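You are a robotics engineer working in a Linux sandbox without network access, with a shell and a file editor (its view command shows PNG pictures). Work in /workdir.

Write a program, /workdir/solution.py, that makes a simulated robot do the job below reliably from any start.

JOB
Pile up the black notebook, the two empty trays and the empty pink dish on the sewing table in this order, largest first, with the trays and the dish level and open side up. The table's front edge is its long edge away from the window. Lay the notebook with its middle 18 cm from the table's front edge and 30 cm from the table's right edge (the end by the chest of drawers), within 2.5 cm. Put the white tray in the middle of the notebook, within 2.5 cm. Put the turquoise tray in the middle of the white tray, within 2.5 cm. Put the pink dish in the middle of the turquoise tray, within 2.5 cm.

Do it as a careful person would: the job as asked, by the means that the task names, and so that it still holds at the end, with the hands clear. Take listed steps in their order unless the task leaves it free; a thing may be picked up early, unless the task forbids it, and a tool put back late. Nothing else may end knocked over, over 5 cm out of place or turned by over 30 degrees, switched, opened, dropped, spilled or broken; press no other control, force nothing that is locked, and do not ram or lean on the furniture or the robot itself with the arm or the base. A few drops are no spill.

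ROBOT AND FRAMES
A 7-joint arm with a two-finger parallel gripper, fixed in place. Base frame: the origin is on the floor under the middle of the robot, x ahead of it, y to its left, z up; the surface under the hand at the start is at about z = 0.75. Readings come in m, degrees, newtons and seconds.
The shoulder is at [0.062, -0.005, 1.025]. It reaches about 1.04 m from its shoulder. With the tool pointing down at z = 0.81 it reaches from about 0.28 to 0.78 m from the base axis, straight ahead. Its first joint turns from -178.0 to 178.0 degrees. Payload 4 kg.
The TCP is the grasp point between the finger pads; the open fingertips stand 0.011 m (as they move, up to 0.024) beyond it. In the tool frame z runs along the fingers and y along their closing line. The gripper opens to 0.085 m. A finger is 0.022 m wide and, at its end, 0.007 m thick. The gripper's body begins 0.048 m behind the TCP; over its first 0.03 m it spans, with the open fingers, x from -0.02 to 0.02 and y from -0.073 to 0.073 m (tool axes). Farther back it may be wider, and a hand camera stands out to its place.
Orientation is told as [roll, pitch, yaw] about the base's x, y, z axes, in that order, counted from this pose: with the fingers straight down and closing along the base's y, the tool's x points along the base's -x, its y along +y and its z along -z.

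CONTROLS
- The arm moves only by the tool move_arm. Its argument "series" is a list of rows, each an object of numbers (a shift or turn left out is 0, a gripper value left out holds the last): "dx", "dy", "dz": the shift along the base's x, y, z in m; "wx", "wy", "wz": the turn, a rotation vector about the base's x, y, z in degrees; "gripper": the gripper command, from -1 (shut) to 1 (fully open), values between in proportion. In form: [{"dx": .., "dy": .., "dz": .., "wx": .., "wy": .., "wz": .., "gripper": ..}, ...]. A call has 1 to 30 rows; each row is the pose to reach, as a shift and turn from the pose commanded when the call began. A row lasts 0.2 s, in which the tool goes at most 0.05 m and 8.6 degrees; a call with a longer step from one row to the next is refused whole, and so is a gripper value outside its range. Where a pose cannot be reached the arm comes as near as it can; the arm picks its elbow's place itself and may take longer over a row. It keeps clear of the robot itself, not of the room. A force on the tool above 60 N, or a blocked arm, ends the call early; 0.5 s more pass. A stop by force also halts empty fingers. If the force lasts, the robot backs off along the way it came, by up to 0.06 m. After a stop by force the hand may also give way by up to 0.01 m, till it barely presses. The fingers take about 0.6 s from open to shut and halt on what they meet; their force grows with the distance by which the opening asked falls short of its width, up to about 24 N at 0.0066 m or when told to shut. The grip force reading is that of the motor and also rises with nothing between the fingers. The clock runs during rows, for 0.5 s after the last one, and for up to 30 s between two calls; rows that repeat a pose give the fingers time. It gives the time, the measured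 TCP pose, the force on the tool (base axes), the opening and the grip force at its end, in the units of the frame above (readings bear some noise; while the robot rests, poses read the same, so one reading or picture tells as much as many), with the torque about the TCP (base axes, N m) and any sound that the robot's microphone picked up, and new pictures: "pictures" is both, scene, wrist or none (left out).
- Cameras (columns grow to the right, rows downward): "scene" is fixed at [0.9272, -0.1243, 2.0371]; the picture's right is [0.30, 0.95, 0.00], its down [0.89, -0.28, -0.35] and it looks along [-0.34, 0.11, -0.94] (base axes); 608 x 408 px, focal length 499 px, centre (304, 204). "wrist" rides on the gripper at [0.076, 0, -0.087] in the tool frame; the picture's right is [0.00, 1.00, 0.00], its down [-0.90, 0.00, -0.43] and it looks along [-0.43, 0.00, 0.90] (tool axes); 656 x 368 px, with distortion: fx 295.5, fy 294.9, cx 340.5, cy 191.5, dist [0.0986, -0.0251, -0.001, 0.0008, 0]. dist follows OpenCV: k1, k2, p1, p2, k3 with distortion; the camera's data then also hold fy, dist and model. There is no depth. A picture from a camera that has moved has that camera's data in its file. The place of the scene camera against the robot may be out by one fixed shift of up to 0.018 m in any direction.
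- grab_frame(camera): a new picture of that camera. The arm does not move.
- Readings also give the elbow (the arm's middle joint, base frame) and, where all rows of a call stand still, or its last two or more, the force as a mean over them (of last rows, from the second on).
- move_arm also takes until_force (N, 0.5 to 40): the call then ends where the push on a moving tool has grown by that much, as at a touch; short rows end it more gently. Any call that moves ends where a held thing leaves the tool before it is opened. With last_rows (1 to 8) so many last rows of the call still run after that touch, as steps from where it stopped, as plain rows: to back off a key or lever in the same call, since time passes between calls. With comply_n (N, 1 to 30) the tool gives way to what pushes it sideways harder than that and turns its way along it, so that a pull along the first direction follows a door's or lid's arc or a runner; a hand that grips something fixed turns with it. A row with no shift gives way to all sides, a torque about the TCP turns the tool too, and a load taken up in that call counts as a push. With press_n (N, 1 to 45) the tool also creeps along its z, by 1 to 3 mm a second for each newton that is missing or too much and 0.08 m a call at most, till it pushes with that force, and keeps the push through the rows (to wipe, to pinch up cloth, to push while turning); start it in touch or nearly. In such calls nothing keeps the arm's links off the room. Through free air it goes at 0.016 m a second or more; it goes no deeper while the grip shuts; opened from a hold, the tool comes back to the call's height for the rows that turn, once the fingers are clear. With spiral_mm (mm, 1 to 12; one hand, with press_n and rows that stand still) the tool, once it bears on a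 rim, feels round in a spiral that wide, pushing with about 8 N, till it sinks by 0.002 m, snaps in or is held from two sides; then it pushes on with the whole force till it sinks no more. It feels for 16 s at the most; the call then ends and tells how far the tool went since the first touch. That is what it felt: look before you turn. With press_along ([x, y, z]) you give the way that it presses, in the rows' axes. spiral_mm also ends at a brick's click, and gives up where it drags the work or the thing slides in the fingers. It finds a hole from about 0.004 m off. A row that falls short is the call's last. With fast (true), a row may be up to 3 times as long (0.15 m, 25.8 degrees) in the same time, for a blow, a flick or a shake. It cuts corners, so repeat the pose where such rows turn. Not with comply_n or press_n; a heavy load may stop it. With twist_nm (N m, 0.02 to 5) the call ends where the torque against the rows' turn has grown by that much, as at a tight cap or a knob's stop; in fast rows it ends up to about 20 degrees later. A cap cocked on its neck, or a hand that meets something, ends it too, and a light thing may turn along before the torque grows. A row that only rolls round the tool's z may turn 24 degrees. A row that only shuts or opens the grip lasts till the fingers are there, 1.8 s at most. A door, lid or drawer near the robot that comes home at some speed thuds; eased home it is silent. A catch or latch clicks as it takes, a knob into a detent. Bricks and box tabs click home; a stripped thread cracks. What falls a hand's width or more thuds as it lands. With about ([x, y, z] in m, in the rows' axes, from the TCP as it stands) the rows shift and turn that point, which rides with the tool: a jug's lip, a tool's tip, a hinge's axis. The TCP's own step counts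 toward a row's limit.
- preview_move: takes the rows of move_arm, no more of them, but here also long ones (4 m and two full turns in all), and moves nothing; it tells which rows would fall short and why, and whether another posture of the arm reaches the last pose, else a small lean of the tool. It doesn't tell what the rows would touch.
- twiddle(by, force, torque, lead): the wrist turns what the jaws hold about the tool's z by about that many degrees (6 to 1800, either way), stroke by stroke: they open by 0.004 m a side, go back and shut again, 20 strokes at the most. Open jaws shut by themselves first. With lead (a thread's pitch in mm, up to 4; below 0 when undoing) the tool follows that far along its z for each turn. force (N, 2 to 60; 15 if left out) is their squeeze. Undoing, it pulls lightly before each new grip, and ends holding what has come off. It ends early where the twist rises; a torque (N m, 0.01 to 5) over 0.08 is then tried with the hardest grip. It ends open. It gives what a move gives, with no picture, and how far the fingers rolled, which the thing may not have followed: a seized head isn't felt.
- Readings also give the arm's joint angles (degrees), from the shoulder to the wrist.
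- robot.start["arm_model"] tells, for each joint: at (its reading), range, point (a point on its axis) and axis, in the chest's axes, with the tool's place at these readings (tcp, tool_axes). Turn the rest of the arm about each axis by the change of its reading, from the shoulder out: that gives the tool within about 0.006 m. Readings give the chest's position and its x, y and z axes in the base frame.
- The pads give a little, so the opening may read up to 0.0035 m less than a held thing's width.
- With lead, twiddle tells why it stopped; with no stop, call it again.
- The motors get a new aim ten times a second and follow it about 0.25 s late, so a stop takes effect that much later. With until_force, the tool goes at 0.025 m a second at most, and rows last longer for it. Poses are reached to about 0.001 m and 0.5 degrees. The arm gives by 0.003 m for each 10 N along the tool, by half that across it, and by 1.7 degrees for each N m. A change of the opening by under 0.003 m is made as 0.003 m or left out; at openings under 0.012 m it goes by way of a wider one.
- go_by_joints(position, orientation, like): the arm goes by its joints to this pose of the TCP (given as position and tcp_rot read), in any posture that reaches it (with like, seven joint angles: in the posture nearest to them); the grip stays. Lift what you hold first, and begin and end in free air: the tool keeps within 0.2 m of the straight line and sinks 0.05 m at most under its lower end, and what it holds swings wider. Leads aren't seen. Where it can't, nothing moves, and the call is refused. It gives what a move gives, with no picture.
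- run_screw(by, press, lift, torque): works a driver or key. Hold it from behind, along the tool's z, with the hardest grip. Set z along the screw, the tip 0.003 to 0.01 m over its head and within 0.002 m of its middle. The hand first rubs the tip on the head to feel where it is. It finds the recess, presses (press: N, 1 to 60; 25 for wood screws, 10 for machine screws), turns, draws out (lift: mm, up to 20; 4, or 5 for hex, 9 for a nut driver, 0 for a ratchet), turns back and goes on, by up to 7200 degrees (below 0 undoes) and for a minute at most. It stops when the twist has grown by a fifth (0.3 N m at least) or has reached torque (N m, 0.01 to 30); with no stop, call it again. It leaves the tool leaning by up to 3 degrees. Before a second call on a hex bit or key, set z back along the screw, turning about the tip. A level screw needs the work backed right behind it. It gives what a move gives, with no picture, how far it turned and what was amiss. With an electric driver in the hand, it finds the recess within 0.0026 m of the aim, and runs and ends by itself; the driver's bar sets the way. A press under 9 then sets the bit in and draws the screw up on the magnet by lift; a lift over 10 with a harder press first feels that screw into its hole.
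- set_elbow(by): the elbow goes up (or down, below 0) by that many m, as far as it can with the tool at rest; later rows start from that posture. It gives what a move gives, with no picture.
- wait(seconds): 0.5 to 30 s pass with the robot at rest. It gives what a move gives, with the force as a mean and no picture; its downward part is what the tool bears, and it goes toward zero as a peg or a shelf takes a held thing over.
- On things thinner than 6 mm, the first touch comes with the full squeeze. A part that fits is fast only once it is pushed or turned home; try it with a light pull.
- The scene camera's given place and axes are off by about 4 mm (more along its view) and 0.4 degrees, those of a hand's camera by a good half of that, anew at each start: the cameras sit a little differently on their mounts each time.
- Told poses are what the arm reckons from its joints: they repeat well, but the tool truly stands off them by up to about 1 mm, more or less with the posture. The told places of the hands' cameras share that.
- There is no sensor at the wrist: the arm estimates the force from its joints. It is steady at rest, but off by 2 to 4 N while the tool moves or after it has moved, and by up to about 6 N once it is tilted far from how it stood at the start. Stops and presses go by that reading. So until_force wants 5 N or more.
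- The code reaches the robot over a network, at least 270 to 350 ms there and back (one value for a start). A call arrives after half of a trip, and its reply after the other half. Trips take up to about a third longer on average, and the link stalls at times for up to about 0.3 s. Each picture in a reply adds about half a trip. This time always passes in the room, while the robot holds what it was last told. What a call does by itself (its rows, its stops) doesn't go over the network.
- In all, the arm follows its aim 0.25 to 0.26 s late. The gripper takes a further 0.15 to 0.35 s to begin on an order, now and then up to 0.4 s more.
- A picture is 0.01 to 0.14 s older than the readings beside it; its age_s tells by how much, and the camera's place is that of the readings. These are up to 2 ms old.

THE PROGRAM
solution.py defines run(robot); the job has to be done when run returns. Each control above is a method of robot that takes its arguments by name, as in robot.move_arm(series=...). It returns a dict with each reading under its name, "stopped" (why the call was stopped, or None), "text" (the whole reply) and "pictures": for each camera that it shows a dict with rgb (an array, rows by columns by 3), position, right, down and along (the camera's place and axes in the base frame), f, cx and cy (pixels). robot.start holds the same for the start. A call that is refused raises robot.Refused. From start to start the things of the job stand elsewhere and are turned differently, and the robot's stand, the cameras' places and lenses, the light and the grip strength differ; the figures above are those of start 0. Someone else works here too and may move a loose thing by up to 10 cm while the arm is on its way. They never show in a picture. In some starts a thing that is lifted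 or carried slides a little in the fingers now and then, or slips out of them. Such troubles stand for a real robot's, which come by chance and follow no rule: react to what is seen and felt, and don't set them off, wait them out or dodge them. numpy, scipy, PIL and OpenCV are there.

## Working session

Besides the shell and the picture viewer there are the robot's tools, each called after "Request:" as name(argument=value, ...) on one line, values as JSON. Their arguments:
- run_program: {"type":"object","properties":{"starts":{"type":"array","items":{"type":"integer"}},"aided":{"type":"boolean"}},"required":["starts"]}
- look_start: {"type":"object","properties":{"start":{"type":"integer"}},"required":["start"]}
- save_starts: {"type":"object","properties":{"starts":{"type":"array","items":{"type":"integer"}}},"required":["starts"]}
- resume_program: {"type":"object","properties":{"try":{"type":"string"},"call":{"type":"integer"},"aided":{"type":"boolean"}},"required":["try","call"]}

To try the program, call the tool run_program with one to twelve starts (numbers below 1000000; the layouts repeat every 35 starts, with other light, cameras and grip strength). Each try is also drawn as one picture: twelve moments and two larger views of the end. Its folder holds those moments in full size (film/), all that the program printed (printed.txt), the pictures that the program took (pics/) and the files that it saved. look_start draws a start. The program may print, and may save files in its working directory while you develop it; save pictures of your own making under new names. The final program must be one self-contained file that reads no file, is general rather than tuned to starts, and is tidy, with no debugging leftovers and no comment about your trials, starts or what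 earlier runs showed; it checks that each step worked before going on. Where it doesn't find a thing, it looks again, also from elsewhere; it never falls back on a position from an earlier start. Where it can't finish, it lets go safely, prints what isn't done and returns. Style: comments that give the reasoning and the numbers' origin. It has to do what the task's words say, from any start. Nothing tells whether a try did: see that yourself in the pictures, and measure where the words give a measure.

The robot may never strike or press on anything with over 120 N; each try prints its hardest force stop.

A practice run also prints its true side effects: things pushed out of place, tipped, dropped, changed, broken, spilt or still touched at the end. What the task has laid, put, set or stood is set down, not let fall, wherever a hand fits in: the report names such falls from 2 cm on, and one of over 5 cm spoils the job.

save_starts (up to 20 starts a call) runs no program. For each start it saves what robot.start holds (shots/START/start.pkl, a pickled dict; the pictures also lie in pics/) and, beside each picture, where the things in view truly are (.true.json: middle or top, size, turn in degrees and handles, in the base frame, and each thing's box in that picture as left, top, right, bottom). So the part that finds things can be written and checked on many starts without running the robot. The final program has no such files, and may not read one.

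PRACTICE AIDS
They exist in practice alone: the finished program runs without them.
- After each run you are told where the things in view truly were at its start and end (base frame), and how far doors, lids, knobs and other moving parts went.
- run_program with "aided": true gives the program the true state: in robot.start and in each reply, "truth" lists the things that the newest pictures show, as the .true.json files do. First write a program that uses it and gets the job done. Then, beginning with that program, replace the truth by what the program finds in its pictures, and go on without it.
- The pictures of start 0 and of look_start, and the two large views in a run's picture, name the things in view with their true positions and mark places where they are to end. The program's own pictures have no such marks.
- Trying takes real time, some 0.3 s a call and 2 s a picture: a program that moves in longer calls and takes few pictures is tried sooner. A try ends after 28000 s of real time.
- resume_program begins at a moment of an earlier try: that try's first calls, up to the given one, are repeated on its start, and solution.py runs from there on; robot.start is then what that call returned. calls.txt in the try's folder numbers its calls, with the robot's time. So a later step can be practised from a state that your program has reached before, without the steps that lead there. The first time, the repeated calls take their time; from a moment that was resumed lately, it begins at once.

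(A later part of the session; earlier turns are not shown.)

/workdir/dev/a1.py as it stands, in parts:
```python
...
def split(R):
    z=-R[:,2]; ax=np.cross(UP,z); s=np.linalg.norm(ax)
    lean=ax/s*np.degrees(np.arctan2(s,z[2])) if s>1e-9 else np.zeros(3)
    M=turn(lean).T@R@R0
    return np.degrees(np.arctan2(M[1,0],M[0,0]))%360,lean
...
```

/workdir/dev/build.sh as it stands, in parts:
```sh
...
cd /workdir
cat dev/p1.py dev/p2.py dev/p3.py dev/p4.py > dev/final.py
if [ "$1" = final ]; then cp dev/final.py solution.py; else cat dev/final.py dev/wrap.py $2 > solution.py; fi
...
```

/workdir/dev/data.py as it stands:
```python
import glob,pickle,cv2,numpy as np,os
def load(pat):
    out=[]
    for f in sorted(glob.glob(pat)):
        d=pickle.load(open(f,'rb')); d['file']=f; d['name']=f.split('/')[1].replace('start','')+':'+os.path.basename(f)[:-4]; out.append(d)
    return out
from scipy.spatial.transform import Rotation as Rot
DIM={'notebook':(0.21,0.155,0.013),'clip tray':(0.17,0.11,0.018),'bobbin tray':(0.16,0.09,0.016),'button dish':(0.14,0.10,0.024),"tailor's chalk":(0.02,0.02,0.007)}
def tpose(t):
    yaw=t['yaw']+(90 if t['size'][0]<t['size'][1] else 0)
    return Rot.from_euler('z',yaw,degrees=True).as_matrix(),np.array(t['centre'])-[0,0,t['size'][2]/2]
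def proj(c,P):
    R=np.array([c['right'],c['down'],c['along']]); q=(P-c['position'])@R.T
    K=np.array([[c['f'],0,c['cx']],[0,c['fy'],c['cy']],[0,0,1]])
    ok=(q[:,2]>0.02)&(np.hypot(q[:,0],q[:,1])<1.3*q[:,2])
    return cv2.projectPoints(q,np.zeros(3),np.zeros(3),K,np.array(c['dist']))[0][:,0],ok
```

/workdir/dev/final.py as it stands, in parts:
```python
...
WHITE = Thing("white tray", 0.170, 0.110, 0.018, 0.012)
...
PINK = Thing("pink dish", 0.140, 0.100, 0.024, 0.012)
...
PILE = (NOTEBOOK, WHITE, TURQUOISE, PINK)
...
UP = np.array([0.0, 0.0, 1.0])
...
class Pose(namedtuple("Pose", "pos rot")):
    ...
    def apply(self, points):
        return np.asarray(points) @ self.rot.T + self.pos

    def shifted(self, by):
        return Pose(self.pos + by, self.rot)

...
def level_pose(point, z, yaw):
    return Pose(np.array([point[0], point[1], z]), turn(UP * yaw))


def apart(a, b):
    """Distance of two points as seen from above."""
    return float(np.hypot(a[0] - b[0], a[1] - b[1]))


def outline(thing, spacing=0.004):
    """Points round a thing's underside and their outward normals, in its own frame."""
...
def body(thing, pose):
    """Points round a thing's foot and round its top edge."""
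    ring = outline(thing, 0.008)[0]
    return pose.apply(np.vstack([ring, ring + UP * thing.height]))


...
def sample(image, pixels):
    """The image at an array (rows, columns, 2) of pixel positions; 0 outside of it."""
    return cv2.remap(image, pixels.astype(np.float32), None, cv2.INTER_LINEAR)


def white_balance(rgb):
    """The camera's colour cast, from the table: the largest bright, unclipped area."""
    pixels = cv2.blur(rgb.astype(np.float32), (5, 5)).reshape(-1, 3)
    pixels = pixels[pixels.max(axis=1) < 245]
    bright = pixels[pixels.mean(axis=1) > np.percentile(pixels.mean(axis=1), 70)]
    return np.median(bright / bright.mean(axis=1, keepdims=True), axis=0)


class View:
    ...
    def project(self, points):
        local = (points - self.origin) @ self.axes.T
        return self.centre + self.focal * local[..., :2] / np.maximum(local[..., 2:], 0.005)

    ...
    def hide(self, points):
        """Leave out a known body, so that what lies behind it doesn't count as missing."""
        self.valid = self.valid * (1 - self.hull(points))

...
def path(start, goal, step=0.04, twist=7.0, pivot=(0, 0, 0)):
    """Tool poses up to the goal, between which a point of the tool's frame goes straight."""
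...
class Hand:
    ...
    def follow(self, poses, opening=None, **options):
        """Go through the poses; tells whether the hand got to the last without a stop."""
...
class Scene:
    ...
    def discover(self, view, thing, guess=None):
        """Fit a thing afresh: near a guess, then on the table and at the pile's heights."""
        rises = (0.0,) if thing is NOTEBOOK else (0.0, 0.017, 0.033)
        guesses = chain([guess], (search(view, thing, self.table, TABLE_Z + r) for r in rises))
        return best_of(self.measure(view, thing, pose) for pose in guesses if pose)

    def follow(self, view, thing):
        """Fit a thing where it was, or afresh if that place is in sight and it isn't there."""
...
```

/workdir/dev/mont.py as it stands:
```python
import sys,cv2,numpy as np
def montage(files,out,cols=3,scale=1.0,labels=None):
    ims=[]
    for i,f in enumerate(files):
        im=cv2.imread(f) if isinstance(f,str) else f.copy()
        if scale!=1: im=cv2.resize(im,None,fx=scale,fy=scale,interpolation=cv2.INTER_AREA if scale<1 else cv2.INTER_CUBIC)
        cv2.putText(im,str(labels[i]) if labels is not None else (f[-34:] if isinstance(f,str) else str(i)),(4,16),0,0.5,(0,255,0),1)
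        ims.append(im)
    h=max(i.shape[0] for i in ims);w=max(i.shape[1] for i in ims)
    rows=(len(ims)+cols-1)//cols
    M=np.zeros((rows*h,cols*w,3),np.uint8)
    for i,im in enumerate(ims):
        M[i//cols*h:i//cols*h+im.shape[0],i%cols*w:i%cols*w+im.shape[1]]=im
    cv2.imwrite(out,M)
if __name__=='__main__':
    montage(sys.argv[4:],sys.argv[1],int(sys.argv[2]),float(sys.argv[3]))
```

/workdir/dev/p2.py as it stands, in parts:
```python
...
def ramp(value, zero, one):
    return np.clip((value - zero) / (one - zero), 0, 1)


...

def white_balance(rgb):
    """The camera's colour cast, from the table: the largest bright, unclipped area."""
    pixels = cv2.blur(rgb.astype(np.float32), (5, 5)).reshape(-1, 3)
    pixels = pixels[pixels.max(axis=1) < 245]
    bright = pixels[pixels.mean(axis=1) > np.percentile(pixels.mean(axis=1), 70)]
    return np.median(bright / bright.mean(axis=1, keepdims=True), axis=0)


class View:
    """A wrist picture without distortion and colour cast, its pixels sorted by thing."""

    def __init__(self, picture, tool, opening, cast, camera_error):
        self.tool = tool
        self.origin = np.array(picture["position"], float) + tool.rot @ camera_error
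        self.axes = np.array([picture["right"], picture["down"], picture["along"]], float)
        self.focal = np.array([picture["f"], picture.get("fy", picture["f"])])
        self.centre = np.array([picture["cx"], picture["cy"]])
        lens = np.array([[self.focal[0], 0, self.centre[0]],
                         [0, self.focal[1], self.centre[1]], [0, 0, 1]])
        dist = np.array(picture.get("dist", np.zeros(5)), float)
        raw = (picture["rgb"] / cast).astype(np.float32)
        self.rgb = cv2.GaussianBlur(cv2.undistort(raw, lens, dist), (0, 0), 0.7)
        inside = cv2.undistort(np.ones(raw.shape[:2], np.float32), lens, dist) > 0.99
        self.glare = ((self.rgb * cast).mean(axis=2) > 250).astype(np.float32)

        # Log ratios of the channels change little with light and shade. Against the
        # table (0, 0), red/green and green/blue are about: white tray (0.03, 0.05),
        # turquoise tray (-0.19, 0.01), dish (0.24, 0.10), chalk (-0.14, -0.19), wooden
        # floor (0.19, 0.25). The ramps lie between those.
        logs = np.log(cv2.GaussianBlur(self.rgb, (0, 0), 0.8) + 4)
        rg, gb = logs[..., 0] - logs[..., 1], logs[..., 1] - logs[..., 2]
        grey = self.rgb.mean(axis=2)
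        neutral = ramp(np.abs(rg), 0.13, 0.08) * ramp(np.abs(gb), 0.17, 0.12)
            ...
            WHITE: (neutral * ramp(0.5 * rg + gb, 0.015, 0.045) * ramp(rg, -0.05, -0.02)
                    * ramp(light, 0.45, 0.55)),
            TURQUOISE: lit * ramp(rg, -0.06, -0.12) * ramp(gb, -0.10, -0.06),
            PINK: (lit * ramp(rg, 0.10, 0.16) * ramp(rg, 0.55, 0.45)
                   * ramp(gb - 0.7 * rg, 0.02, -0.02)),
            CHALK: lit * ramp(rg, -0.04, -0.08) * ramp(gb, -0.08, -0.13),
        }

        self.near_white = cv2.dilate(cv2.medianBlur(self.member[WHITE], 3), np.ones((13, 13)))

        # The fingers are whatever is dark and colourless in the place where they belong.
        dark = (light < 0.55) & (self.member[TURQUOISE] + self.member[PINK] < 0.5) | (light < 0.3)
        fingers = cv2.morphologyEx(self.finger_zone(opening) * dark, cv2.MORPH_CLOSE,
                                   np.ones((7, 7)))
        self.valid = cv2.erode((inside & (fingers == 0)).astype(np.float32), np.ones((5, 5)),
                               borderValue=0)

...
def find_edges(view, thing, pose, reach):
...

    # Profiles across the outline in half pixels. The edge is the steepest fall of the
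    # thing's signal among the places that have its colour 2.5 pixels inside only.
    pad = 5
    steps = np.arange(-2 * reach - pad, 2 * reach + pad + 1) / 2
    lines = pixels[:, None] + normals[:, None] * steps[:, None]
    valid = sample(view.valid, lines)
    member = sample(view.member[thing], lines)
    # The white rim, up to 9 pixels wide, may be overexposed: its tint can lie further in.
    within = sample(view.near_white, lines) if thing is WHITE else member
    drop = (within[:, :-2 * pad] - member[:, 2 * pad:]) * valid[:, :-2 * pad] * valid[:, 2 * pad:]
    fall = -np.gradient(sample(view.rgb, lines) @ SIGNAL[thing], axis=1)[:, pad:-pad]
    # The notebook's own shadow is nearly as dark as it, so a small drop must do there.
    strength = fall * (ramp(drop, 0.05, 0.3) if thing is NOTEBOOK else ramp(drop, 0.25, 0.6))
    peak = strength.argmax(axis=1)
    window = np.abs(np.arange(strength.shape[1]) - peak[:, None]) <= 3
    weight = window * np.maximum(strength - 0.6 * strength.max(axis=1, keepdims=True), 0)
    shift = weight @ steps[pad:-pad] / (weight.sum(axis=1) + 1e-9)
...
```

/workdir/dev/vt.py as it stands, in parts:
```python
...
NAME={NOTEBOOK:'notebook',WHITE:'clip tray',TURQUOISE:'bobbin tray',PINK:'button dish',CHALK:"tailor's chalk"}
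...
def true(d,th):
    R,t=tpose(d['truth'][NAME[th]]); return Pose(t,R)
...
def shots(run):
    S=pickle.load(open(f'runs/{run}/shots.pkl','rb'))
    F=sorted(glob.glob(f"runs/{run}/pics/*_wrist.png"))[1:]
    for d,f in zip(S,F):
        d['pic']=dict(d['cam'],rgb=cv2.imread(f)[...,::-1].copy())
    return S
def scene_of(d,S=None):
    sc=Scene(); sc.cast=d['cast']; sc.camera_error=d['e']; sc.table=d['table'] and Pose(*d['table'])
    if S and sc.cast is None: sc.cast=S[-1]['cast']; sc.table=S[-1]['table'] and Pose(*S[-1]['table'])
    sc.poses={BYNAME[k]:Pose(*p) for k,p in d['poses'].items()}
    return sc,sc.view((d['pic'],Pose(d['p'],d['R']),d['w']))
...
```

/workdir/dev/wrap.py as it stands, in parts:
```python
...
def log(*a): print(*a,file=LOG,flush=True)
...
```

```bash
cd /workdir && head -3 runs/023_start2037/log.txt | cut -c1-150; grep CAMERA runs/023_start2037/log.txt; awk '/LOCATE pink/{f=1} f' runs/023_start2037/log.txt | grep -v " no \[" | cut -c1-140 | head -90
```

```text
joints [-14.9, 7.8, -2.6, 75.3, 0.3, 96.8, -77.8]
SURVEY 
 pic #4 t17 [419.4 200.3 1170.4] yaw 90 [-0.0 -0.1 0.0] w85.1
CAMERA [-1.3 1.5 -2.2] table [284.1 -262.9 750.0] 0.22 chalk [574.2 183.1 750.0]
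LOCATE pink dish 
 pic #78 t145 [453.6 -142.1 929.9] yaw 90 [-0.1 0.0 0.0] w85.1
     *pi [453.6 -138.2 740.7] y0.1 t0.8 ERR[1.8 2.9 -9.3] y0.1 t0 s1.00 m0.75
MOVE pink dish 
PICK pink dish 
   grasp [0.0 48.5 29.6] yaw 180 [-0.5 0.6 0.0] 0.02 room 27.5
 pic #80 t152 [453.9 -87.9 805.2] yaw 180 [-0.4 0.6 0.0] w20.3
     tu [456.7 35.5 767.0] y-179.6 t0.0 ERR[-1.3 -1.5 0.0] y-0.6 t0 s0.37 m0.91
     wh [457.1 28.3 763.0] y-179.3 t0.0 ERR[0.1 -1.7 0.0] y-0.3 t0 s0.21 m1.00
     *pi [450.3 -142.1 750.0] y-0.0 t0.0 ERR[-1.7 -1.1 0.0] y-0.0 t0 s0.80 m0.81
     pi [450.3 -142.1 750.0] y-0.0 t0.0 ERR[-1.7 -1.1 0.0] y-0.0 t0 s0.80 m0.81
   #81 t155 9 {'until_force': 8} [450.4 -93.5 779.4] [0.1 0.2 -179.7] F [1.4 0.8 2.3] w20.3 
DELIVER pink dish 
CARRY pink dish 
 pic #84 t159 [451.0 -93.7 822.9] yaw 180 [-0.1 -0.2 0.0] w2.9
     wh [457.2 28.1 763.0] y-179.2 t0.0 ERR[0.2 -1.9 0.0] y-0.2 t0 s0.24 m1.00
     HELD pi [451.5 -145.0 792.8] y0.6 t1.7 ERR[-1.6 -3.4 -0.3] y0.6 t0 in tool [0.1 51.3 30.2] [1.8 0.1 -0.0]
 pic #86 t162 [481.2 -28.2 821.9] yaw 147 [-0.1 0.6 0.0] w2.9
     *wh [457.1 28.1 763.0] y-179.1 t0.0 ERR[0.1 -1.9 0.0] y-0.1 t0 s0.32 m0.51
     wh [457.1 28.1 763.0] y-179.1 t0.0 ERR[0.1 -1.9 0.0] y-0.1 t0 s0.32 m0.51
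     HELD pi [452.9 -71.6 791.1] y-32.8 t1.0 ERR[-2.9 -1.5 -1.9] y0.2 t1 in tool [0.0 51.6 31.1] [-0.3 -0.2 0.0]
 pic #88 t166 [502.7 23.4 823.7] yaw 114 [-0.0 0.1 0.0] w2.9
     wh [457.7 29.0 763.0] y-179.7 t0.0 ERR[0.7 -1.0 0.0] y-0.7 t0 s0.20 m0.48
     HELD pi [456.5 2.6 790.6] y-66.0 t0.7 ERR[-1.7 0.6 -3.4] y0.0 t0 in tool [0.3 50.6 33.2] [0.8 0.1 -0.0]
 pic #90 t168 [507.5 55.8 825.2] yaw 90 [0.1 0.6 -0.0] w2.9
     wh [457.7 29.5 763.0] y-179.3 t0.0 ERR[0.7 -0.5 0.0] y-0.3 t0 s0.46 m0.83
     HELD pi [457.7 52.1 793.6] y-89.5 t2.8 ERR[0.1 -0.5 -2.4] y0.5 t1 in tool [3.4 49.5 32.1] [-1.4 2.1 0.0]
CARRY pink dish 
 pic #92 t170 [505.1 39.3 820.8] yaw 90 [2.0 -1.1 0.0] w2.9
     wh [457.8 28.6 763.0] y-179.2 t0.0 ERR[0.8 -1.4 0.0] y-0.2 t0 s0.21 m0.62
     HELD pi [456.8 37.0 788.2] y-89.9 t0.3 ERR[-0.2 -1.0 -2.8] y0.1 t2 in tool [3.4 48.9 31.6] [-1.3 2.2 0.0]
   #93 t172 15 {'until_force': 6} [505.7 39.0 814.0] [-0.8 -1.8 90.0] F [0.6 2.6 2.1] w2.9 stopped in row 5: the force on the tool changed b
 pic #94 t172 [505.7 39.0 814.0] yaw 90 [1.8 -0.8 0.0] w2.9
     wh [458.0 28.7 763.0] y-179.5 t0.0 ERR[1.0 -1.3 0.0] y-0.5 t0 s0.21 m0.66
     HELD pi [457.2 36.6 783.1] y-89.7 t0.6 ERR[0.2 -1.3 -0.9] y0.3 t2 in tool [3.4 48.9 30.1] [-0.6 2.4 0.0]
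LOCATE pink dish 
 pic #98 t178 [457.0 36.0 962.3] yaw 90 [-0.1 -0.1 0.0] w85.1
     *pi [458.2 42.7 771.0] y-89.7 t2.6 ERR[1.3 4.2 -12.0] y0.3 t0 s1.00 m0.99
     tu [459.2 36.6 767.0] y-179.2 t0.0 ERR[1.2 -0.4 0.0] y-0.2 t0 s0.54 m0.97
     *wh [458.1 29.3 763.0] y-179.3 t0.0 ERR[1.1 -0.7 0.0] y-0.3 t0 s0.41 m0.75
     wh [458.1 29.3 763.0] y-179.3 t0.0 ERR[1.1 -0.7 0.0] y-0.3 t0 s0.41 m0.75
LOCATE pink dish 
 pic #100 t181 [458.0 43.5 950.6] yaw 90 [-0.0 0.3 0.0] w85.1
     *pi [458.2 42.8 770.6] y-89.6 t3.5 ERR[1.4 4.1 -12.4] y0.4 t0 s1.00 m0.97
     tu [459.1 36.7 767.0] y-179.2 t0.0 ERR[1.1 -0.3 0.0] y-0.2 t0 s0.55 m0.97
     *wh [458.3 29.5 763.0] y-179.3 t0.0 ERR[1.3 -0.5 0.0] y-0.3 t0 s0.41 m0.50
     wh [458.3 29.5 763.0] y-179.3 t0.0 ERR[1.3 -0.5 0.0] y-0.3 t0 s0.41 m0.50
MOVE pink dish 
PICK pink dish 
   grasp [0.0 -48.5 29.6] yaw 90 [3.4 0.9 -0.0] 0.02 room 4.7
 pic #102 t185 [411.1 38.6 835.7] yaw 91 [3.4 0.8 -0.0] w19.5
     *pi [456.1 42.3 783.0] y-89.7 t0.0 ERR[-0.9 4.3 0.0] y0.3 t0 s0.78 m0.80
     pi [456.1 42.3 783.0] y-89.7 t0.0 ERR[-0.9 4.3 0.0] y0.3 t0 s0.78 m0.80
     tu [458.2 37.1 767.0] y-179.3 t0.0 ERR[0.2 0.1 0.0] y-0.3 t0 s0.37 m1.00
     wh [457.4 29.5 763.0] y-178.9 t0.0 ERR[0.4 -0.5 0.0] y0.1 t0 s0.29 m0.97
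   #103 t188 9 {'until_force': 8} [407.5 41.7 812.9] [0.0 0.1 90.3] F [1.2 0.5 2.2] w19.5 
DELIVER pink dish 
CARRY pink dish 
 pic #106 t191 [407.2 41.8 823.2] yaw 90 [-0.1 -0.0 0.0] w2.9
     wh [457.4 29.5 763.0] y-179.2 t0.0 ERR[0.4 -0.5 0.0] y-0.2 t0 s0.23 m1.00
     HELD pi [455.3 41.4 791.7] y-89.5 t0.8 ERR[0.2 3.5 -1.3] y0.5 t0 in tool [0.6 -48.1 31.5] [0.7 0.2 -0.0]
 pic #108 t193 [411.2 57.3 825.0] yaw 90 [-0.0 0.8 0.0] w2.9
     wh [457.6 30.0 763.0] y-179.3 t0.0 ERR[0.6 -0.0 0.0] y-0.3 t0 s0.49 m1.00
     HELD pi [459.3 57.1 791.9] y-89.7 t1.0 ERR[0.1 3.2 -2.1] y0.3 t1 in tool [0.3 -48.5 32.5] [1.8 0.2 -0.0]
CARRY pink dish 
 pic #110 t195 [410.1 37.7 821.6] yaw 90 [0.7 1.5 -0.0] w2.9
     wh [457.3 28.9 763.0] y-179.3 t0.0 ERR[0.3 -1.1 0.0] y-0.3 t0 s0.24 m1.00
     HELD pi [457.6 37.2 787.9] y-89.5 t0.8 ERR[-0.3 3.1 -1.1] y0.5 t2 in tool [1.1 -48.3 32.5] [0.8 0.2 -0.0]
   #111 t197 15 {'until_force': 6} [410.6 37.8 813.7] [1.1 -0.3 90.2] F [-1.0 1.6 1.8] w2.9 stopped in row 5: the force on the tool changed 
 pic #112 t197 [410.6 37.8 813.7] yaw 90 [0.3 1.1 -0.0] w2.9
     wh [457.4 29.2 763.0] y-179.2 t0.0 ERR[0.4 -0.8 0.0] y-0.2 t0 s0.21 m1.00
     HELD pi [458.8 37.6 781.1] y-89.7 t1.7 ERR[0.4 3.6 -1.9] y0.3 t0 in tool [0.6 -48.8 31.6] [2.8 0.4 -0.0]
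LOCATE pink dish 
 pic #116 t203 [458.8 37.4 961.0] yaw 90 [0.1 0.1 -0.0] w84.8
     *pi [459.7 38.6 771.2] y-89.4 t2.5 ERR[1.8 4.1 -11.8] y0.6 t0 s1.00 m0.99
     tu [459.2 36.8 767.0] y-179.1 t0.0 ERR[1.2 -0.2 0.0] y-0.1 t0 s0.53 m0.97
     *wh [458.0 29.4 763.0] y-179.3 t0.0 ERR[1.0 -0.6 0.0] y-0.3 t0 s0.40 m0.80
     wh [458.0 29.4 763.0] y-179.3 t0.0 ERR[1.0 -0.6 0.0] y-0.3 t0 s0.40 m0.80
LOCATE pink dish 
 pic #118 t206 [459.8 38.5 951.5] yaw 90 [0.1 0.1 -0.0] w84.8
     *pi [459.7 38.2 771.9] y-89.5 t3.0 ERR[2.0 3.7 -11.1] y0.5 t0 s1.00 m0.96
     tu [459.4 36.4 767.0] y-179.1 t0.0 ERR[1.4 -0.6 0.0] y-0.1 t0 s0.53 m0.97
     wh [458.2 29.1 763.0] y-179.2 t0.0 ERR[1.2 -0.9 0.0] y-0.2 t0 s0.38 m0.81
MOVE pink dish 
PICK pink dish 
   grasp [0.0 -48.5 29.6] yaw 90 [2.6 1.4 -0.0] 0.02 room 6.0
 pic #120 t209 [412.2 34.5 837.1] yaw 91 [2.7 1.2 -0.0] w20.0
     *pi [458.3 33.7 783.0] y-89.4 t0.0 ERR[0.3 -0.3 0.0] y0.6 t0 s0.78 m0.99
     pi [458.3 33.7 783.0] y-89.4 t0.0 ERR[0.3 -0.3 0.0] y0.6 t0 s0.78 m0.99
     tu [458.9 37.0 767.0] y-179.5 t0.0 ERR[0.9 -0.0 0.0] y-0.5 t0 s0.35 m1.00
```

```bash
cd /workdir && python3 dev/z.py 023_start2037 78:pink 98:pink 78:pink:m 98:pink:m
```

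```text
(no output)
```

View /workdir/dev/m1.png

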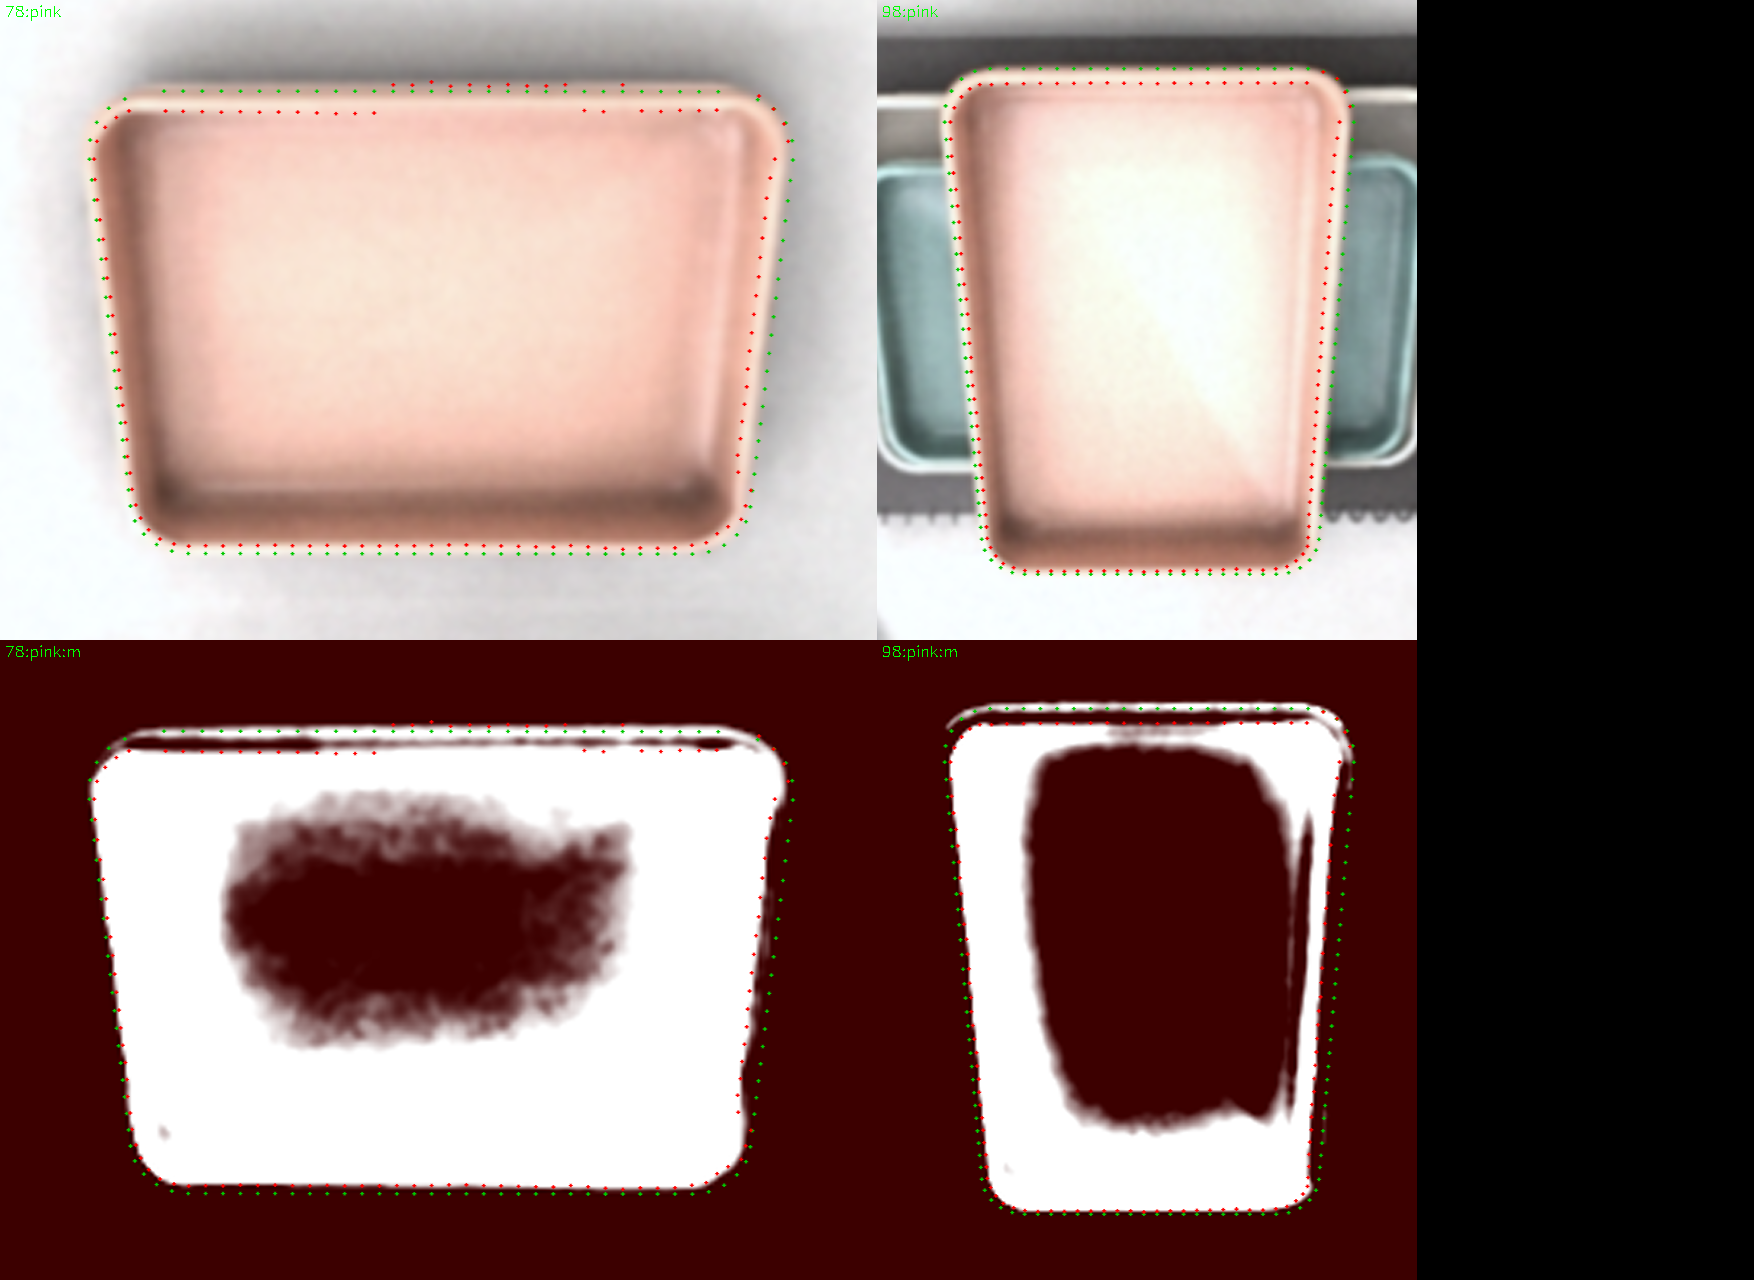

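```bash
cd /workdir && cat > dev/t10.py <<'EOF'
exec(open('dev/vt.py').read())
S=shots('023_start2037')
for n,idx in ((78,(0.12,0.38)),(98,(0.12,0.38,0.62))):
    d=[d for d in S if d['n']==n][0]; sc,v=scene_of(d,S); p=true(d,PINK)
    ring,out=outline(PINK)
    for part in idx:
        i=int(part*len(ring)+6)
        pts=np.array([ring[i]+out[i]*s+UP*(PINK.height-0.002) for s in np.arange(-0.007,0.0045,0.001)])
        px=v.project(p.apply(pts)); c=sample((v.rgb*sc.cast).astype('f4'),px[None])[0]
        print(n,part,' '.join('%d/%d/%d'%tuple(x) for x in c))
print(sc.cast*100)
EOF
python3 dev/t10.py; python3 - <<'EOF'
import glob,re,numpy as np
for th in ('pi','tu','wh'):
    print(th, end=': ')
    for f in sorted(glob.glob('/workdir/runs/0[12]*/log.txt')):
        if f.split('/')[3][:3] not in ('011','012','018','020','023'): continue
        z=[float(m.group(1)) for m in re.finditer(r'HELD %s .*?ERR\[\S+ \S+ (\S+)\]'%th,open(f).read())]
        if z: print('%.1f'%np.median(z),end=' ')
    print()
EOF
```

```text
78 0.12 175/118/99 182/125/104 190/135/114 207/155/134 231/187/167 247/216/199 244/223/212 231/215/209 222/210/206 221/212/210 221/214/212 223/215/213
78 0.38 242/179/158 248/186/165 251/197/177 253/215/195 249/220/202 225/196/181 191/169/160 176/164/160 176/170/168 180/175/172 184/178/176 187/181/179
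98 0.12 170/118/103 172/116/101 183/124/107 195/134/115 209/153/133 233/192/173 248/231/216 233/232/221 197/205/198 170/187/183 163/186/184 163/187/185
98 0.38 177/120/101 182/122/104 186/125/106 194/136/117 213/162/143 238/199/183 252/231/218 254/246/238 254/250/245 254/250/248 254/250/250 254/251/251
98 0.62 251/200/180 252/200/178 252/205/184 251/215/195 251/227/208 239/220/202 196/183/169 149/149/142 130/144/141 127/147/146 127/149/148 128/152/150
[101.9  99.8  98.5]
pi: -0.4 0.1 0.0 0.1 0.2 -0.4 -0.6 -0.2 0.0 0.7 -0.1 0.0 -0.6 -0.1 -0.2 0.7 0.1 0.1 -0.3 -0.6 0.1 -0.3 0.3 -1.7 
tu: -0.3 -0.1 0.2 0.0 -0.1 -0.2 -0.6 0.1 -0.1 -0.3 0.2 0.3 -0.6 -0.3 -0.2 -0.3 -0.2 -1.1 -0.6 0.6 -0.6 -0.2 0.0 -1.1 -0.2 
wh: 0.2 0.5 0.0 -1.5 0.9 0.7 0.2 0.3 -0.4 0.3 2.6 0.6 0.7 -0.1 0.3 0.8 1.0 0.2 0.4 0.2 1.1 0.2 0.3 1.0 0.8 
```

```bash
cd /workdir && python3 - <<'EOF'
import glob,cv2,numpy as np
seen={}
for r in sorted(glob.glob('runs/0*_start*')):
    F=sorted(glob.glob(r+'/pics/*_wrist.png'))
    if len(F)<25: continue
    ims=[cv2.imread(f).astype('f4') for f in F[4:24:2]]
    seen[r.split('start')[1]]=(np.mean([im.mean() for im in ims]),np.mean([(im[...,2]>248).mean() for im in ims]),np.median([np.percentile(im.mean(2),80) for im in ims]))
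for k,v in sorted(seen.items(),key=lambda kv:-kv[1][2]): print('%s:%.0f/%.2f/%.0f'%(k,*v),end='  ')
EOF
```

```text
2037:169/0.32/253  1009:166/0.16/237  1013:160/0.17/237  57:157/0.08/236  2035:154/0.09/236  5:148/0.14/229  382:154/0.09/226  2039:154/0.04/226  310:158/0.08/224  237:151/0.07/223  3:150/0.01/220  1002:142/0.04/219  1008:146/0.02/219  346:143/0.08/218  2030:148/0.02/218  2036:149/0.05/214  19:144/0.05/214  454:141/0.00/213  1004:142/0.06/212  20:157/0.02/212  273:142/0.02/211  13:144/0.00/211  12:148/0.02/211  129:140/0.01/210  2033:142/0.01/210  21:138/0.00/210  1011:142/0.00/208  1003:141/0.01/208  201:146/0.01/208  93:146/0.02/208  418:144/0.02/207  1006:144/0.00/206  2031:138/0.01/206  9:139/0.00/206  17:143/0.01/206  11:137/0.04/204  14:140/0.01/204  2040:135/0.07/204  8:139/0.01/203  6:129/0.01/202  165:143/0.03/202  10:139/0.01/200  1:133/0.01/200  18:130/0.00/200  1010:139/0.00/198  1012:132/0.00/198  2032:127/0.00/198  29:135/0.00/196  1005:133/0.00/196  4:135/0.00/194  15:133/0.00/190  16:134/0.00/190  2034:119/0.00/187  7:135/0.00/186  2038:130/0.00/184  1007:124/0.00/184  2041:120/0.00/180  0:108/0.00/166  
```

```bash
cd /workdir && python3 dev/z.py 023_start2037 98:white 100:white && python3 -c "
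import cv2; im=cv2.imread('dev/m1.png'); cv2.imwrite('dev/m1.png',cv2.resize(im,None,fx=0.75,fy=0.75,interpolation=cv2.INTER_AREA))"
```

```text
(no output)
```

View /workdir/dev/m1.png

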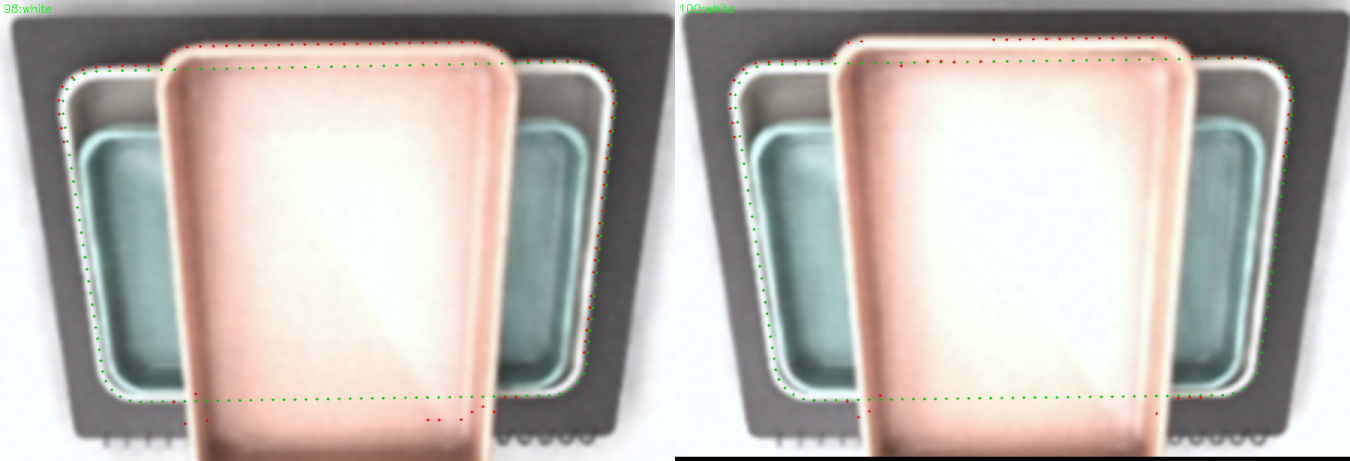

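```bash
cd /workdir && nproc && cat > dev/bench.py <<'EOF'
# bench.py tag : locate-type views of logged runs, as they are and overexposed
import os; os.environ['OMP_NUM_THREADS']='1'; os.environ['OPENBLAS_NUM_THREADS']='1'
exec(open('dev/vt.py').read())
cv2.setNumThreads(1)
from multiprocessing import Pool
def job(a):
    run,level=a
    S=shots(run); out=[]
    p80=np.median([np.percentile(d['pic']['rgb'].mean(2),80) for d in S[3:23:2]])
    gain=max(1,level/p80) if p80<250 else 1
    for d in S: d['pic']['rgb']=np.clip(d['pic']['rgb']*gain,0,255).round().astype('u1')
    cast=white_balance(np.vstack([d['pic']['rgb'] for d in S[:3]]))
    for d in S[5:]:
        if d['w']<0.08 or not 0.9<d['p'][2]<1.0 or any(NAME[t] not in d['truth'] for t in PILE): continue
        d['cast']=cast; sc,v=scene_of(d,S)
        T={t:true(d,t) for t in PILE}
        if any(d['truth'][NAME[t]]['tilt']>1 for t in PILE): continue
        T={t:level_pose(p.pos,p.pos[2],p.yaw) for t,p in T.items()}
        sc.poses={t:p.shifted(np.array([.002,-.002,0])) for t,p in T.items()}
        near=[t for t in PILE if apart(T[t].pos,d['p'])<0.04]
        for t in sorted(near,key=lambda t:-T[t].pos[2]):
            f=sc.discover(v,t,sc.poses[t]) if t is near[-1] else sc.follow(v,t)
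            p=f.pose or sc.poses[t]
            out.append((run,level,d['n'],t.name,len(near),t is near[-1],f.seen,f.match,f.good,apart(p.pos,T[t].pos)*1000,(p.pos[2]-T[t].pos[2])*1000,p.tilt))
            if f.good: sc.poses[t]=p; v.hide(body(t,p))
    return out
runs=[r[5:] for r in sorted(glob.glob('runs/0*_start*')) if r[5:8] in ('011','012','018','020','023') and os.path.exists(r+'/shots.pkl')]
with Pool() as P: R=sum(P.map(job,[(r,l) for r in runs for l in (0,245,265,285)],1),[])
pickle.dump(R,open('dev/bench_%s.pkl'%sys.argv[1],'wb'))
for level in (0,245,265,285):
    for t in PILE:
        for top in (True,False):
            r=[x for x in R if x[1]==level and x[3]==t.name and x[5]==top]
            if not r: continue
            g=[x for x in r if x[8]]
            print('%3d %-10s %s n%3d notgood %3d  off-level %3d  m<.8 %3d  xy med %.1f max %.1f'%(level,t.name[:9],'top' if top else 'low',len(r),len(r)-len(g),sum(abs(x[10])>3 or x[11]>0.5 for x in g),sum(x[7]<0.8 for x in g),np.median([x[9] for x in g]),max(x[9] for x in g)))
EOF
time python3 dev/bench.py old
```

```text
2
  0 notebook   top n 59 notgood   0  off-level   0  m<.8   0  xy med 2.4 max 4.6
  0 notebook   low n 84 notgood   0  off-level   0  m<.8   0  xy med 2.4 max 4.1
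  0 white tra  top n 56 notgood   0  off-level   0  m<.8   0  xy med 1.1 max 2.3
  0 white tra  low n 59 notgood   2  off-level   0  m<.8   4  xy med 1.2 max 2.5
  0 turquoise  top n 61 notgood   0  off-level   0  m<.8   0  xy med 1.1 max 2.2
  0 turquoise  low n 31 notgood   0  off-level   0  m<.8   0  xy med 1.2 max 1.9
  0 pink dish  top n 61 notgood   0  off-level   7  m<.8   0  xy med 1.2 max 4.9
245 notebook   top n 59 notgood   0  off-level   0  m<.8   0  xy med 2.4 max 4.6
245 notebook   low n 84 notgood   0  off-level   0  m<.8   0  xy med 2.4 max 4.1
245 white tra  top n 56 notgood   2  off-level   4  m<.8   1  xy med 1.3 max 3.5
245 white tra  low n 59 notgood   6  off-level   0  m<.8  13  xy med 1.1 max 2.1
245 turquoise  top n 61 notgood   0  off-level   0  m<.8   0  xy med 1.1 max 2.3
245 turquoise  low n 31 notgood   0  off-level   0  m<.8   0  xy med 1.2 max 1.9
245 pink dish  top n 61 notgood   0  off-level  32  m<.8   0  xy med 2.3 max 6.5
265 notebook   top n 59 notgood   2  off-level   0  m<.8   0  xy med 2.3 max 4.6
265 notebook   low n 84 notgood   3  off-level   0  m<.8   1  xy med 2.3 max 4.1
265 white tra  top n 56 notgood  11  off-level   6  m<.8   8  xy med 1.5 max 3.8
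265 white tra  low n 59 notgood  23  off-level   0  m<.8  13  xy med 1.2 max 2.3
265 turquoise  top n 61 notgood   2  off-level   1  m<.8   0  xy med 1.1 max 2.8
265 turquoise  low n 31 notgood   1  off-level   0  m<.8   0  xy med 1.2 max 1.9
265 pink dish  top n 61 notgood   1  off-level  49  m<.8   3  xy med 4.6 max 6.6
285 notebook   top n 59 notgood  13  off-level   0  m<.8   1  xy med 2.5 max 4.0
285 notebook   low n 84 notgood  19  off-level   0  m<.8   2  xy med 2.6 max 3.8
285 white tra  top n 56 notgood  26  off-level   7  m<.8  11  xy med 1.3 max 257.8
285 white tra  low n 59 notgood  37  off-level   0  m<.8  12  xy med 1.2 max 1.9
285 turquoise  top n 61 notgood  18  off-level   3  m<.8   2  xy med 1.3 max 3.1
285 turquoise  low n 31 notgood   9  off-level   0  m<.8   0  xy med 1.2 max 2.0
285 pink dish  top n 61 notgood   9  off-level  49  m<.8  16  xy med 4.6 max 6.8
real	2m17.611s
user	4m30.613s
sys	0m1.780s
```

```bash
cd /workdir && cat > dev/t11.py <<'EOF'
exec(open('dev/vt.py').read())
def wb2(rgb):
    pixels = cv2.blur(rgb.astype(np.float32), (5, 5)).reshape(-1, 3)
    grey = pixels.mean(axis=1)
    tint = pixels / np.maximum(grey[:, None], 1)
    ok = (pixels.max(axis=1) < 245) & (np.ptp(tint, axis=1) < 0.2) & (grey > 0.7*np.percentile(grey, 90))
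    return np.median(tint[ok], axis=0)
E={}
casts=[]
for r in sorted(glob.glob('runs/0*_start*')):
    if r[5:8] not in ('011','012','018','019','022'): continue
    F=sorted(glob.glob(r+'/pics/*_wrist.png'))
    if len(F)<25: continue
    rgb=np.vstack([cv2.imread(f)[...,::-1] for f in F[1:4]])
    p80=np.median([np.percentile(cv2.imread(f).mean(2),80) for f in F[4:24:2]])
    c0=white_balance(rgb); casts.append(c0)
    for level in (0,245,265,285):
        im=np.clip(rgb*max(1,level/p80),0,255)
        for nm,f in (('old',white_balance),('new',wb2)):
            E.setdefault((nm,level),[]).append((f(im)-c0)*1000)
for k,v in sorted(E.items()):
    v=np.array(v); print(k,'mean',v.mean(0),'p90',np.percentile(np.abs(v).max(1),90).round(1),'max',np.abs(v).max().round(1))
print(np.ptp(casts,axis=1).max())
EOF
python3 dev/t11.py
```

```text
('new', 0) mean [-0.1  0.1  0.1] p90 0.4 max 5.2
('new', 245) mean [ 0.   0.7 -0.5] p90 2.7 max 5.2
('new', 265) mean [-1.7  2.4 -0.6] p90 6.9 max 12.6
('new', 285) mean [-3.8  4.9 -1.3] p90 9.8 max 15.3
('old', 0) mean [0. 0. 0.] p90 0.0 max 0.0
('old', 245) mean [ 2.8  1.4 -3.4] p90 6.0 max 43.3
('old', 265) mean [ 16.9   2.8 -17.4] p90 35.6 max 183.3
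('old', 285) mean [ 63.2   3.7 -63.3] p90 185.4 max 196.6
0.15598792
```

```bash
cd /workdir && cp dev/p2.py dev/p2_v2.py && cp dev/p4.py dev/p4_v2.py && python3 - <<'EOF'
def sub(path, old, new):
    s = open(path).read()
    assert s.count(old) == 1, (path, old, s.count(old))
    open(path, "w").write(s.replace(old, new))
P = "dev/p2.py"
s = open(P).read()
a = s.index("def white_balance"); b = s.index("class View:")
s = s[:a] + '''def white_balance(rgb):
    """The camera's colour cast, from the table: what is bright, unclipped and near grey."""
    pixels = cv2.blur(rgb.astype(np.float32), (5, 5)).reshape(-1, 3)
    grey = pixels.mean(axis=1)
    tint = pixels / np.maximum(grey[:, None], 1)
    # A cast spreads the channels by up to 0.16, the wooden floor's colour by about 0.45.
    table = (grey > 0.7 * np.percentile(grey, 90)) & (np.ptp(tint, axis=1) < 0.25)
    return np.median(tint[table & (pixels.max(axis=1) < 245)], axis=0)


def true_colours(rgb, cast):
    """The picture without its colour cast, and with a guess at its clipped channels.

    A clipped channel is raised toward grey, or else glare would take on a tint. On the dish,
    red clips long before the others; it exceeds green 2.7 times as much as green does blue.
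    """
    clipped = ramp(cv2.GaussianBlur(rgb, (0, 0), 0.7), 236.0, 250.0)
    rgb = rgb / cast
    rgb += clipped * (rgb.max(axis=2, keepdims=True) - rgb)
    red, green, blue = cv2.GaussianBlur(rgb, (0, 0), 0.7).transpose(2, 0, 1)
    dish = clipped[..., 0] * (1 - clipped[..., 1]) * ramp((green - blue) / (blue + 4), 0.055, 0.075)
    rgb[..., 0] += dish * np.maximum(green + 2.7 * (green - blue) - red, 0)
    return rgb.astype(np.float32)


''' + s[b:]
open(P, "w").write(s)
sub(P, '''        raw = (picture["rgb"] / cast).astype(np.float32)
        self.rgb = cv2.GaussianBlur(cv2.undistort(raw, lens, dist), (0, 0), 0.7)
        inside = cv2.undistort(np.ones(raw.shape[:2], np.float32), lens, dist) > 0.99
        self.glare = ((self.rgb * cast).mean(axis=2) > 250).astype(np.float32)
''', '''        raw = cv2.undistort(picture["rgb"].astype(np.float32), lens, dist)
        self.rgb = cv2.GaussianBlur(true_colours(raw, cast), (0, 0), 0.7)
        inside = cv2.undistort(np.ones(raw.shape[:2], np.float32), lens, dist) > 0.99
        self.glare = (cv2.GaussianBlur(raw.mean(axis=2), (0, 0), 0.7) > 250).astype(np.float32)
''')
sub(P, '''
        self.near_white = cv2.dilate(cv2.medianBlur(self.member[WHITE], 3), np.ones((13, 13)))
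''', '''        # Overexposed, the white rim (up to 9 pixels wide) loses its tint. It is then known by
        # the tint next to it or, in the pile, by being a thin bright line.
        block = np.ones((13, 13))
        line = ramp(cv2.morphologyEx(light, cv2.MORPH_TOPHAT, block), 0.2, 0.3)
        self.near_white = np.maximum(cv2.dilate(cv2.medianBlur(self.member[WHITE], 3), block),
                                     line * neutral * ramp(light, 0.75, 0.85))
''')
sub(P, '''    # The white rim, up to 9 pixels wide, may be overexposed: its tint can lie further in.
''', '')
EOF
time python3 dev/bench.py new
```

```text
  0 notebook   top n 59 notgood   0  off-level   0  m<.8   0  xy med 2.4 max 4.6
  0 notebook   low n 84 notgood   0  off-level   0  m<.8   0  xy med 2.4 max 4.1
  0 white tra  top n 56 notgood   0  off-level   0  m<.8   0  xy med 1.1 max 2.3
  0 white tra  low n 59 notgood   0  off-level   0  m<.8   0  xy med 1.2 max 2.4
  0 turquoise  top n 61 notgood   0  off-level   0  m<.8   0  xy med 1.1 max 2.2
  0 turquoise  low n 31 notgood   0  off-level   0  m<.8   0  xy med 1.2 max 1.9
  0 pink dish  top n 61 notgood   0  off-level   5  m<.8   0  xy med 1.1 max 4.2
245 notebook   top n 59 notgood   0  off-level   0  m<.8   0  xy med 2.4 max 4.6
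245 notebook   low n 84 notgood   0  off-level   0  m<.8   0  xy med 2.4 max 4.1
245 white tra  top n 56 notgood   0  off-level   0  m<.8   0  xy med 1.3 max 2.2
245 white tra  low n 59 notgood   0  off-level   0  m<.8   0  xy med 1.2 max 2.6
245 turquoise  top n 61 notgood   0  off-level   0  m<.8   0  xy med 1.1 max 2.3
245 turquoise  low n 31 notgood   0  off-level   0  m<.8   0  xy med 1.2 max 1.9
245 pink dish  top n 61 notgood   0  off-level   9  m<.8   0  xy med 1.2 max 4.9
265 notebook   top n 59 notgood   0  off-level   0  m<.8   0  xy med 2.4 max 4.6
265 notebook   low n 84 notgood   0  off-level   0  m<.8   0  xy med 2.4 max 4.1
265 white tra  top n 56 notgood   0  off-level   2  m<.8   3  xy med 1.1 max 2.1
265 white tra  low n 59 notgood   0  off-level   0  m<.8   0  xy med 1.1 max 2.6
265 turquoise  top n 61 notgood   0  off-level   1  m<.8   0  xy med 1.1 max 3.6
265 turquoise  low n 31 notgood   0  off-level   0  m<.8   0  xy med 1.2 max 1.9
265 pink dish  top n 61 notgood   0  off-level  25  m<.8   0  xy med 1.6 max 6.1
285 notebook   top n 59 notgood   0  off-level   0  m<.8   0  xy med 2.4 max 4.6
285 notebook   low n 84 notgood   0  off-level   0  m<.8   0  xy med 2.4 max 4.1
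285 white tra  top n 56 notgood   0  off-level   5  m<.8  10  xy med 1.2 max 2.2
285 white tra  low n 59 notgood   0  off-level   0  m<.8   0  xy med 1.2 max 2.6
285 turquoise  top n 61 notgood   0  off-level   8  m<.8   1  xy med 1.2 max 4.6
285 turquoise  low n 31 notgood   0  off-level   0  m<.8   0  xy med 1.3 max 2.1
285 pink dish  top n 61 notgood   0  off-level  44  m<.8   1  xy med 4.2 max 6.4
real	1m19.314s
user	2m34.038s
sys	0m2.481s
```

```bash
cd /workdir && python3 - <<'EOF'
import pickle,numpy as np
R=pickle.load(open('dev/bench_new.pkl','rb'))
for t in ('white tray','turquoise tray','pink dish'):
    r=[x for x in R if x[3]==t and (abs(x[10])>3 or x[11]>0.5)]
    print(t,' '.join('%d:%.0f/%.1f'%(x[1],x[10],x[11]) for x in sorted(r,key=lambda x:x[1])))
print([(x[0],x[2],x[4]) for x in R if x[1]==0 and (abs(x[10])>3 or x[11]>0.5)])
EOF
```

```text
white tray 265:-2/3.9 265:-2/3.2 285:-3/3.1 285:-2/3.0 285:-3/3.2 285:-7/5.2 285:-2/3.4
turquoise tray 265:-8/3.0 285:-6/3.1 285:-6/3.7 285:-11/3.2 285:-9/6.0 285:-7/4.4 285:-7/4.6 285:-9/3.2 285:-9/0.8
pink dish 0:-6/2.9 0:-10/2.8 0:-5/2.7 0:-9/2.0 0:-4/2.1 245:-7/5.3 245:-7/5.6 245:-9/6.7 245:-8/5.1 245:-6/2.9 245:-10/2.8 245:-5/2.7 245:-9/2.0 245:-4/2.1 265:-13/2.7 265:-11/2.1 265:-11/3.2 265:-8/5.9 265:-11/2.1 265:-7/8.8 265:-7/6.5 265:-11/3.1 265:-11/2.2 265:-11/6.5 265:-11/1.3 265:-11/1.6 265:-9/5.5 265:-10/5.5 265:-9/5.4 265:-8/5.6 265:-8/4.8 265:-11/1.7 265:-13/3.0 265:-12/2.8 265:-6/2.9 265:-10/2.8 265:-5/2.7 265:-9/2.0 265:-4/2.1 285:-12/1.8 285:-6/8.3 285:-11/1.8 285:-9/5.5 285:-11/1.6 285:-7/5.0 285:-13/3.0 285:-14/3.0 285:-11/5.0 285:-13/3.0 285:-12/3.2 285:-13/3.1 285:-10/5.4 285:-11/3.2 285:-12/3.1 285:-12/3.1 285:-11/0.5 285:-12/2.3 285:-13/2.7 285:-13/3.0 285:-11/5.0 285:-13/2.8 285:-10/7.4 285:-13/3.1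 285:-13/2.9 285:-13/2.6 285:-10/6.0 285:-12/2.5 285:-11/2.7 285:-12/2.3 285:-12/2.0 285:-10/6.9 285:-11/5.8 285:-11/5.6 285:-15/3.9 285:-10/7.0 285:-15/3.7 285:-10/5.6 285:-8/4.6 285:-6/2.9 285:-10/2.8 285:-5/2.7 285:-9/2.0 285:-4/2.1
[('023_start2037', 98, 4), ('023_start2037', 100, 4), ('023_start2037', 116, 4), ('023_start2037', 134, 4), ('023_start2037', 136, 4)]
```

```bash
cd /workdir && python3 dev/z.py 023_start2037 100:pink 100:pink:m && python3 -c "
import cv2; im=cv2.imread('dev/m1.png'); cv2.imwrite('dev/m1.png',cv2.resize(im,None,fx=0.9,fy=0.9,interpolation=cv2.INTER_AREA))"
cat > dev/t10.py <<'EOF'
exec(open('dev/vt.py').read())
S=shots('023_start2037')
d=[d for d in S if d['n']==100][0]; sc,v=scene_of(d,S); p=true(d,PINK); raw=d['pic']['rgb']
for (r,c0,c1) in ((150,262,278),(150,395,411),(230,392,408)):
    print(' '.join('%d/%d/%d'%tuple(x) for x in raw[r,c0:c1]))
print(v.project(body(PINK,p)).min(0),v.project(body(PINK,p)).max(0))
EOF
python3 dev/t10.py
```

```text
141/163/160 144/165/162 149/173/171 155/181/178 161/186/182 160/186/182 163/187/185 166/193/191 170/197/195 168/195/193 173/198/197 173/199/198 171/199/196 172/196/196 166/187/185 177/192/186
250/229/211 255/255/243 255/255/244 240/228/215 164/161/150 135/146/141 125/144/144 124/144/144 123/145/141 126/149/144 128/151/145 132/154/152 133/158/156 140/164/162 139/161/158 138/159/156
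255/254/254 255/255/255 255/255/255 255/255/255 255/255/255 255/255/255 254/255/254 252/251/251 254/252/253 252/252/254 250/251/250 254/253/253 255/255/255 255/255/254 251/252/251 249/251/251
[271.   49.4] [407.9 218.8]
```

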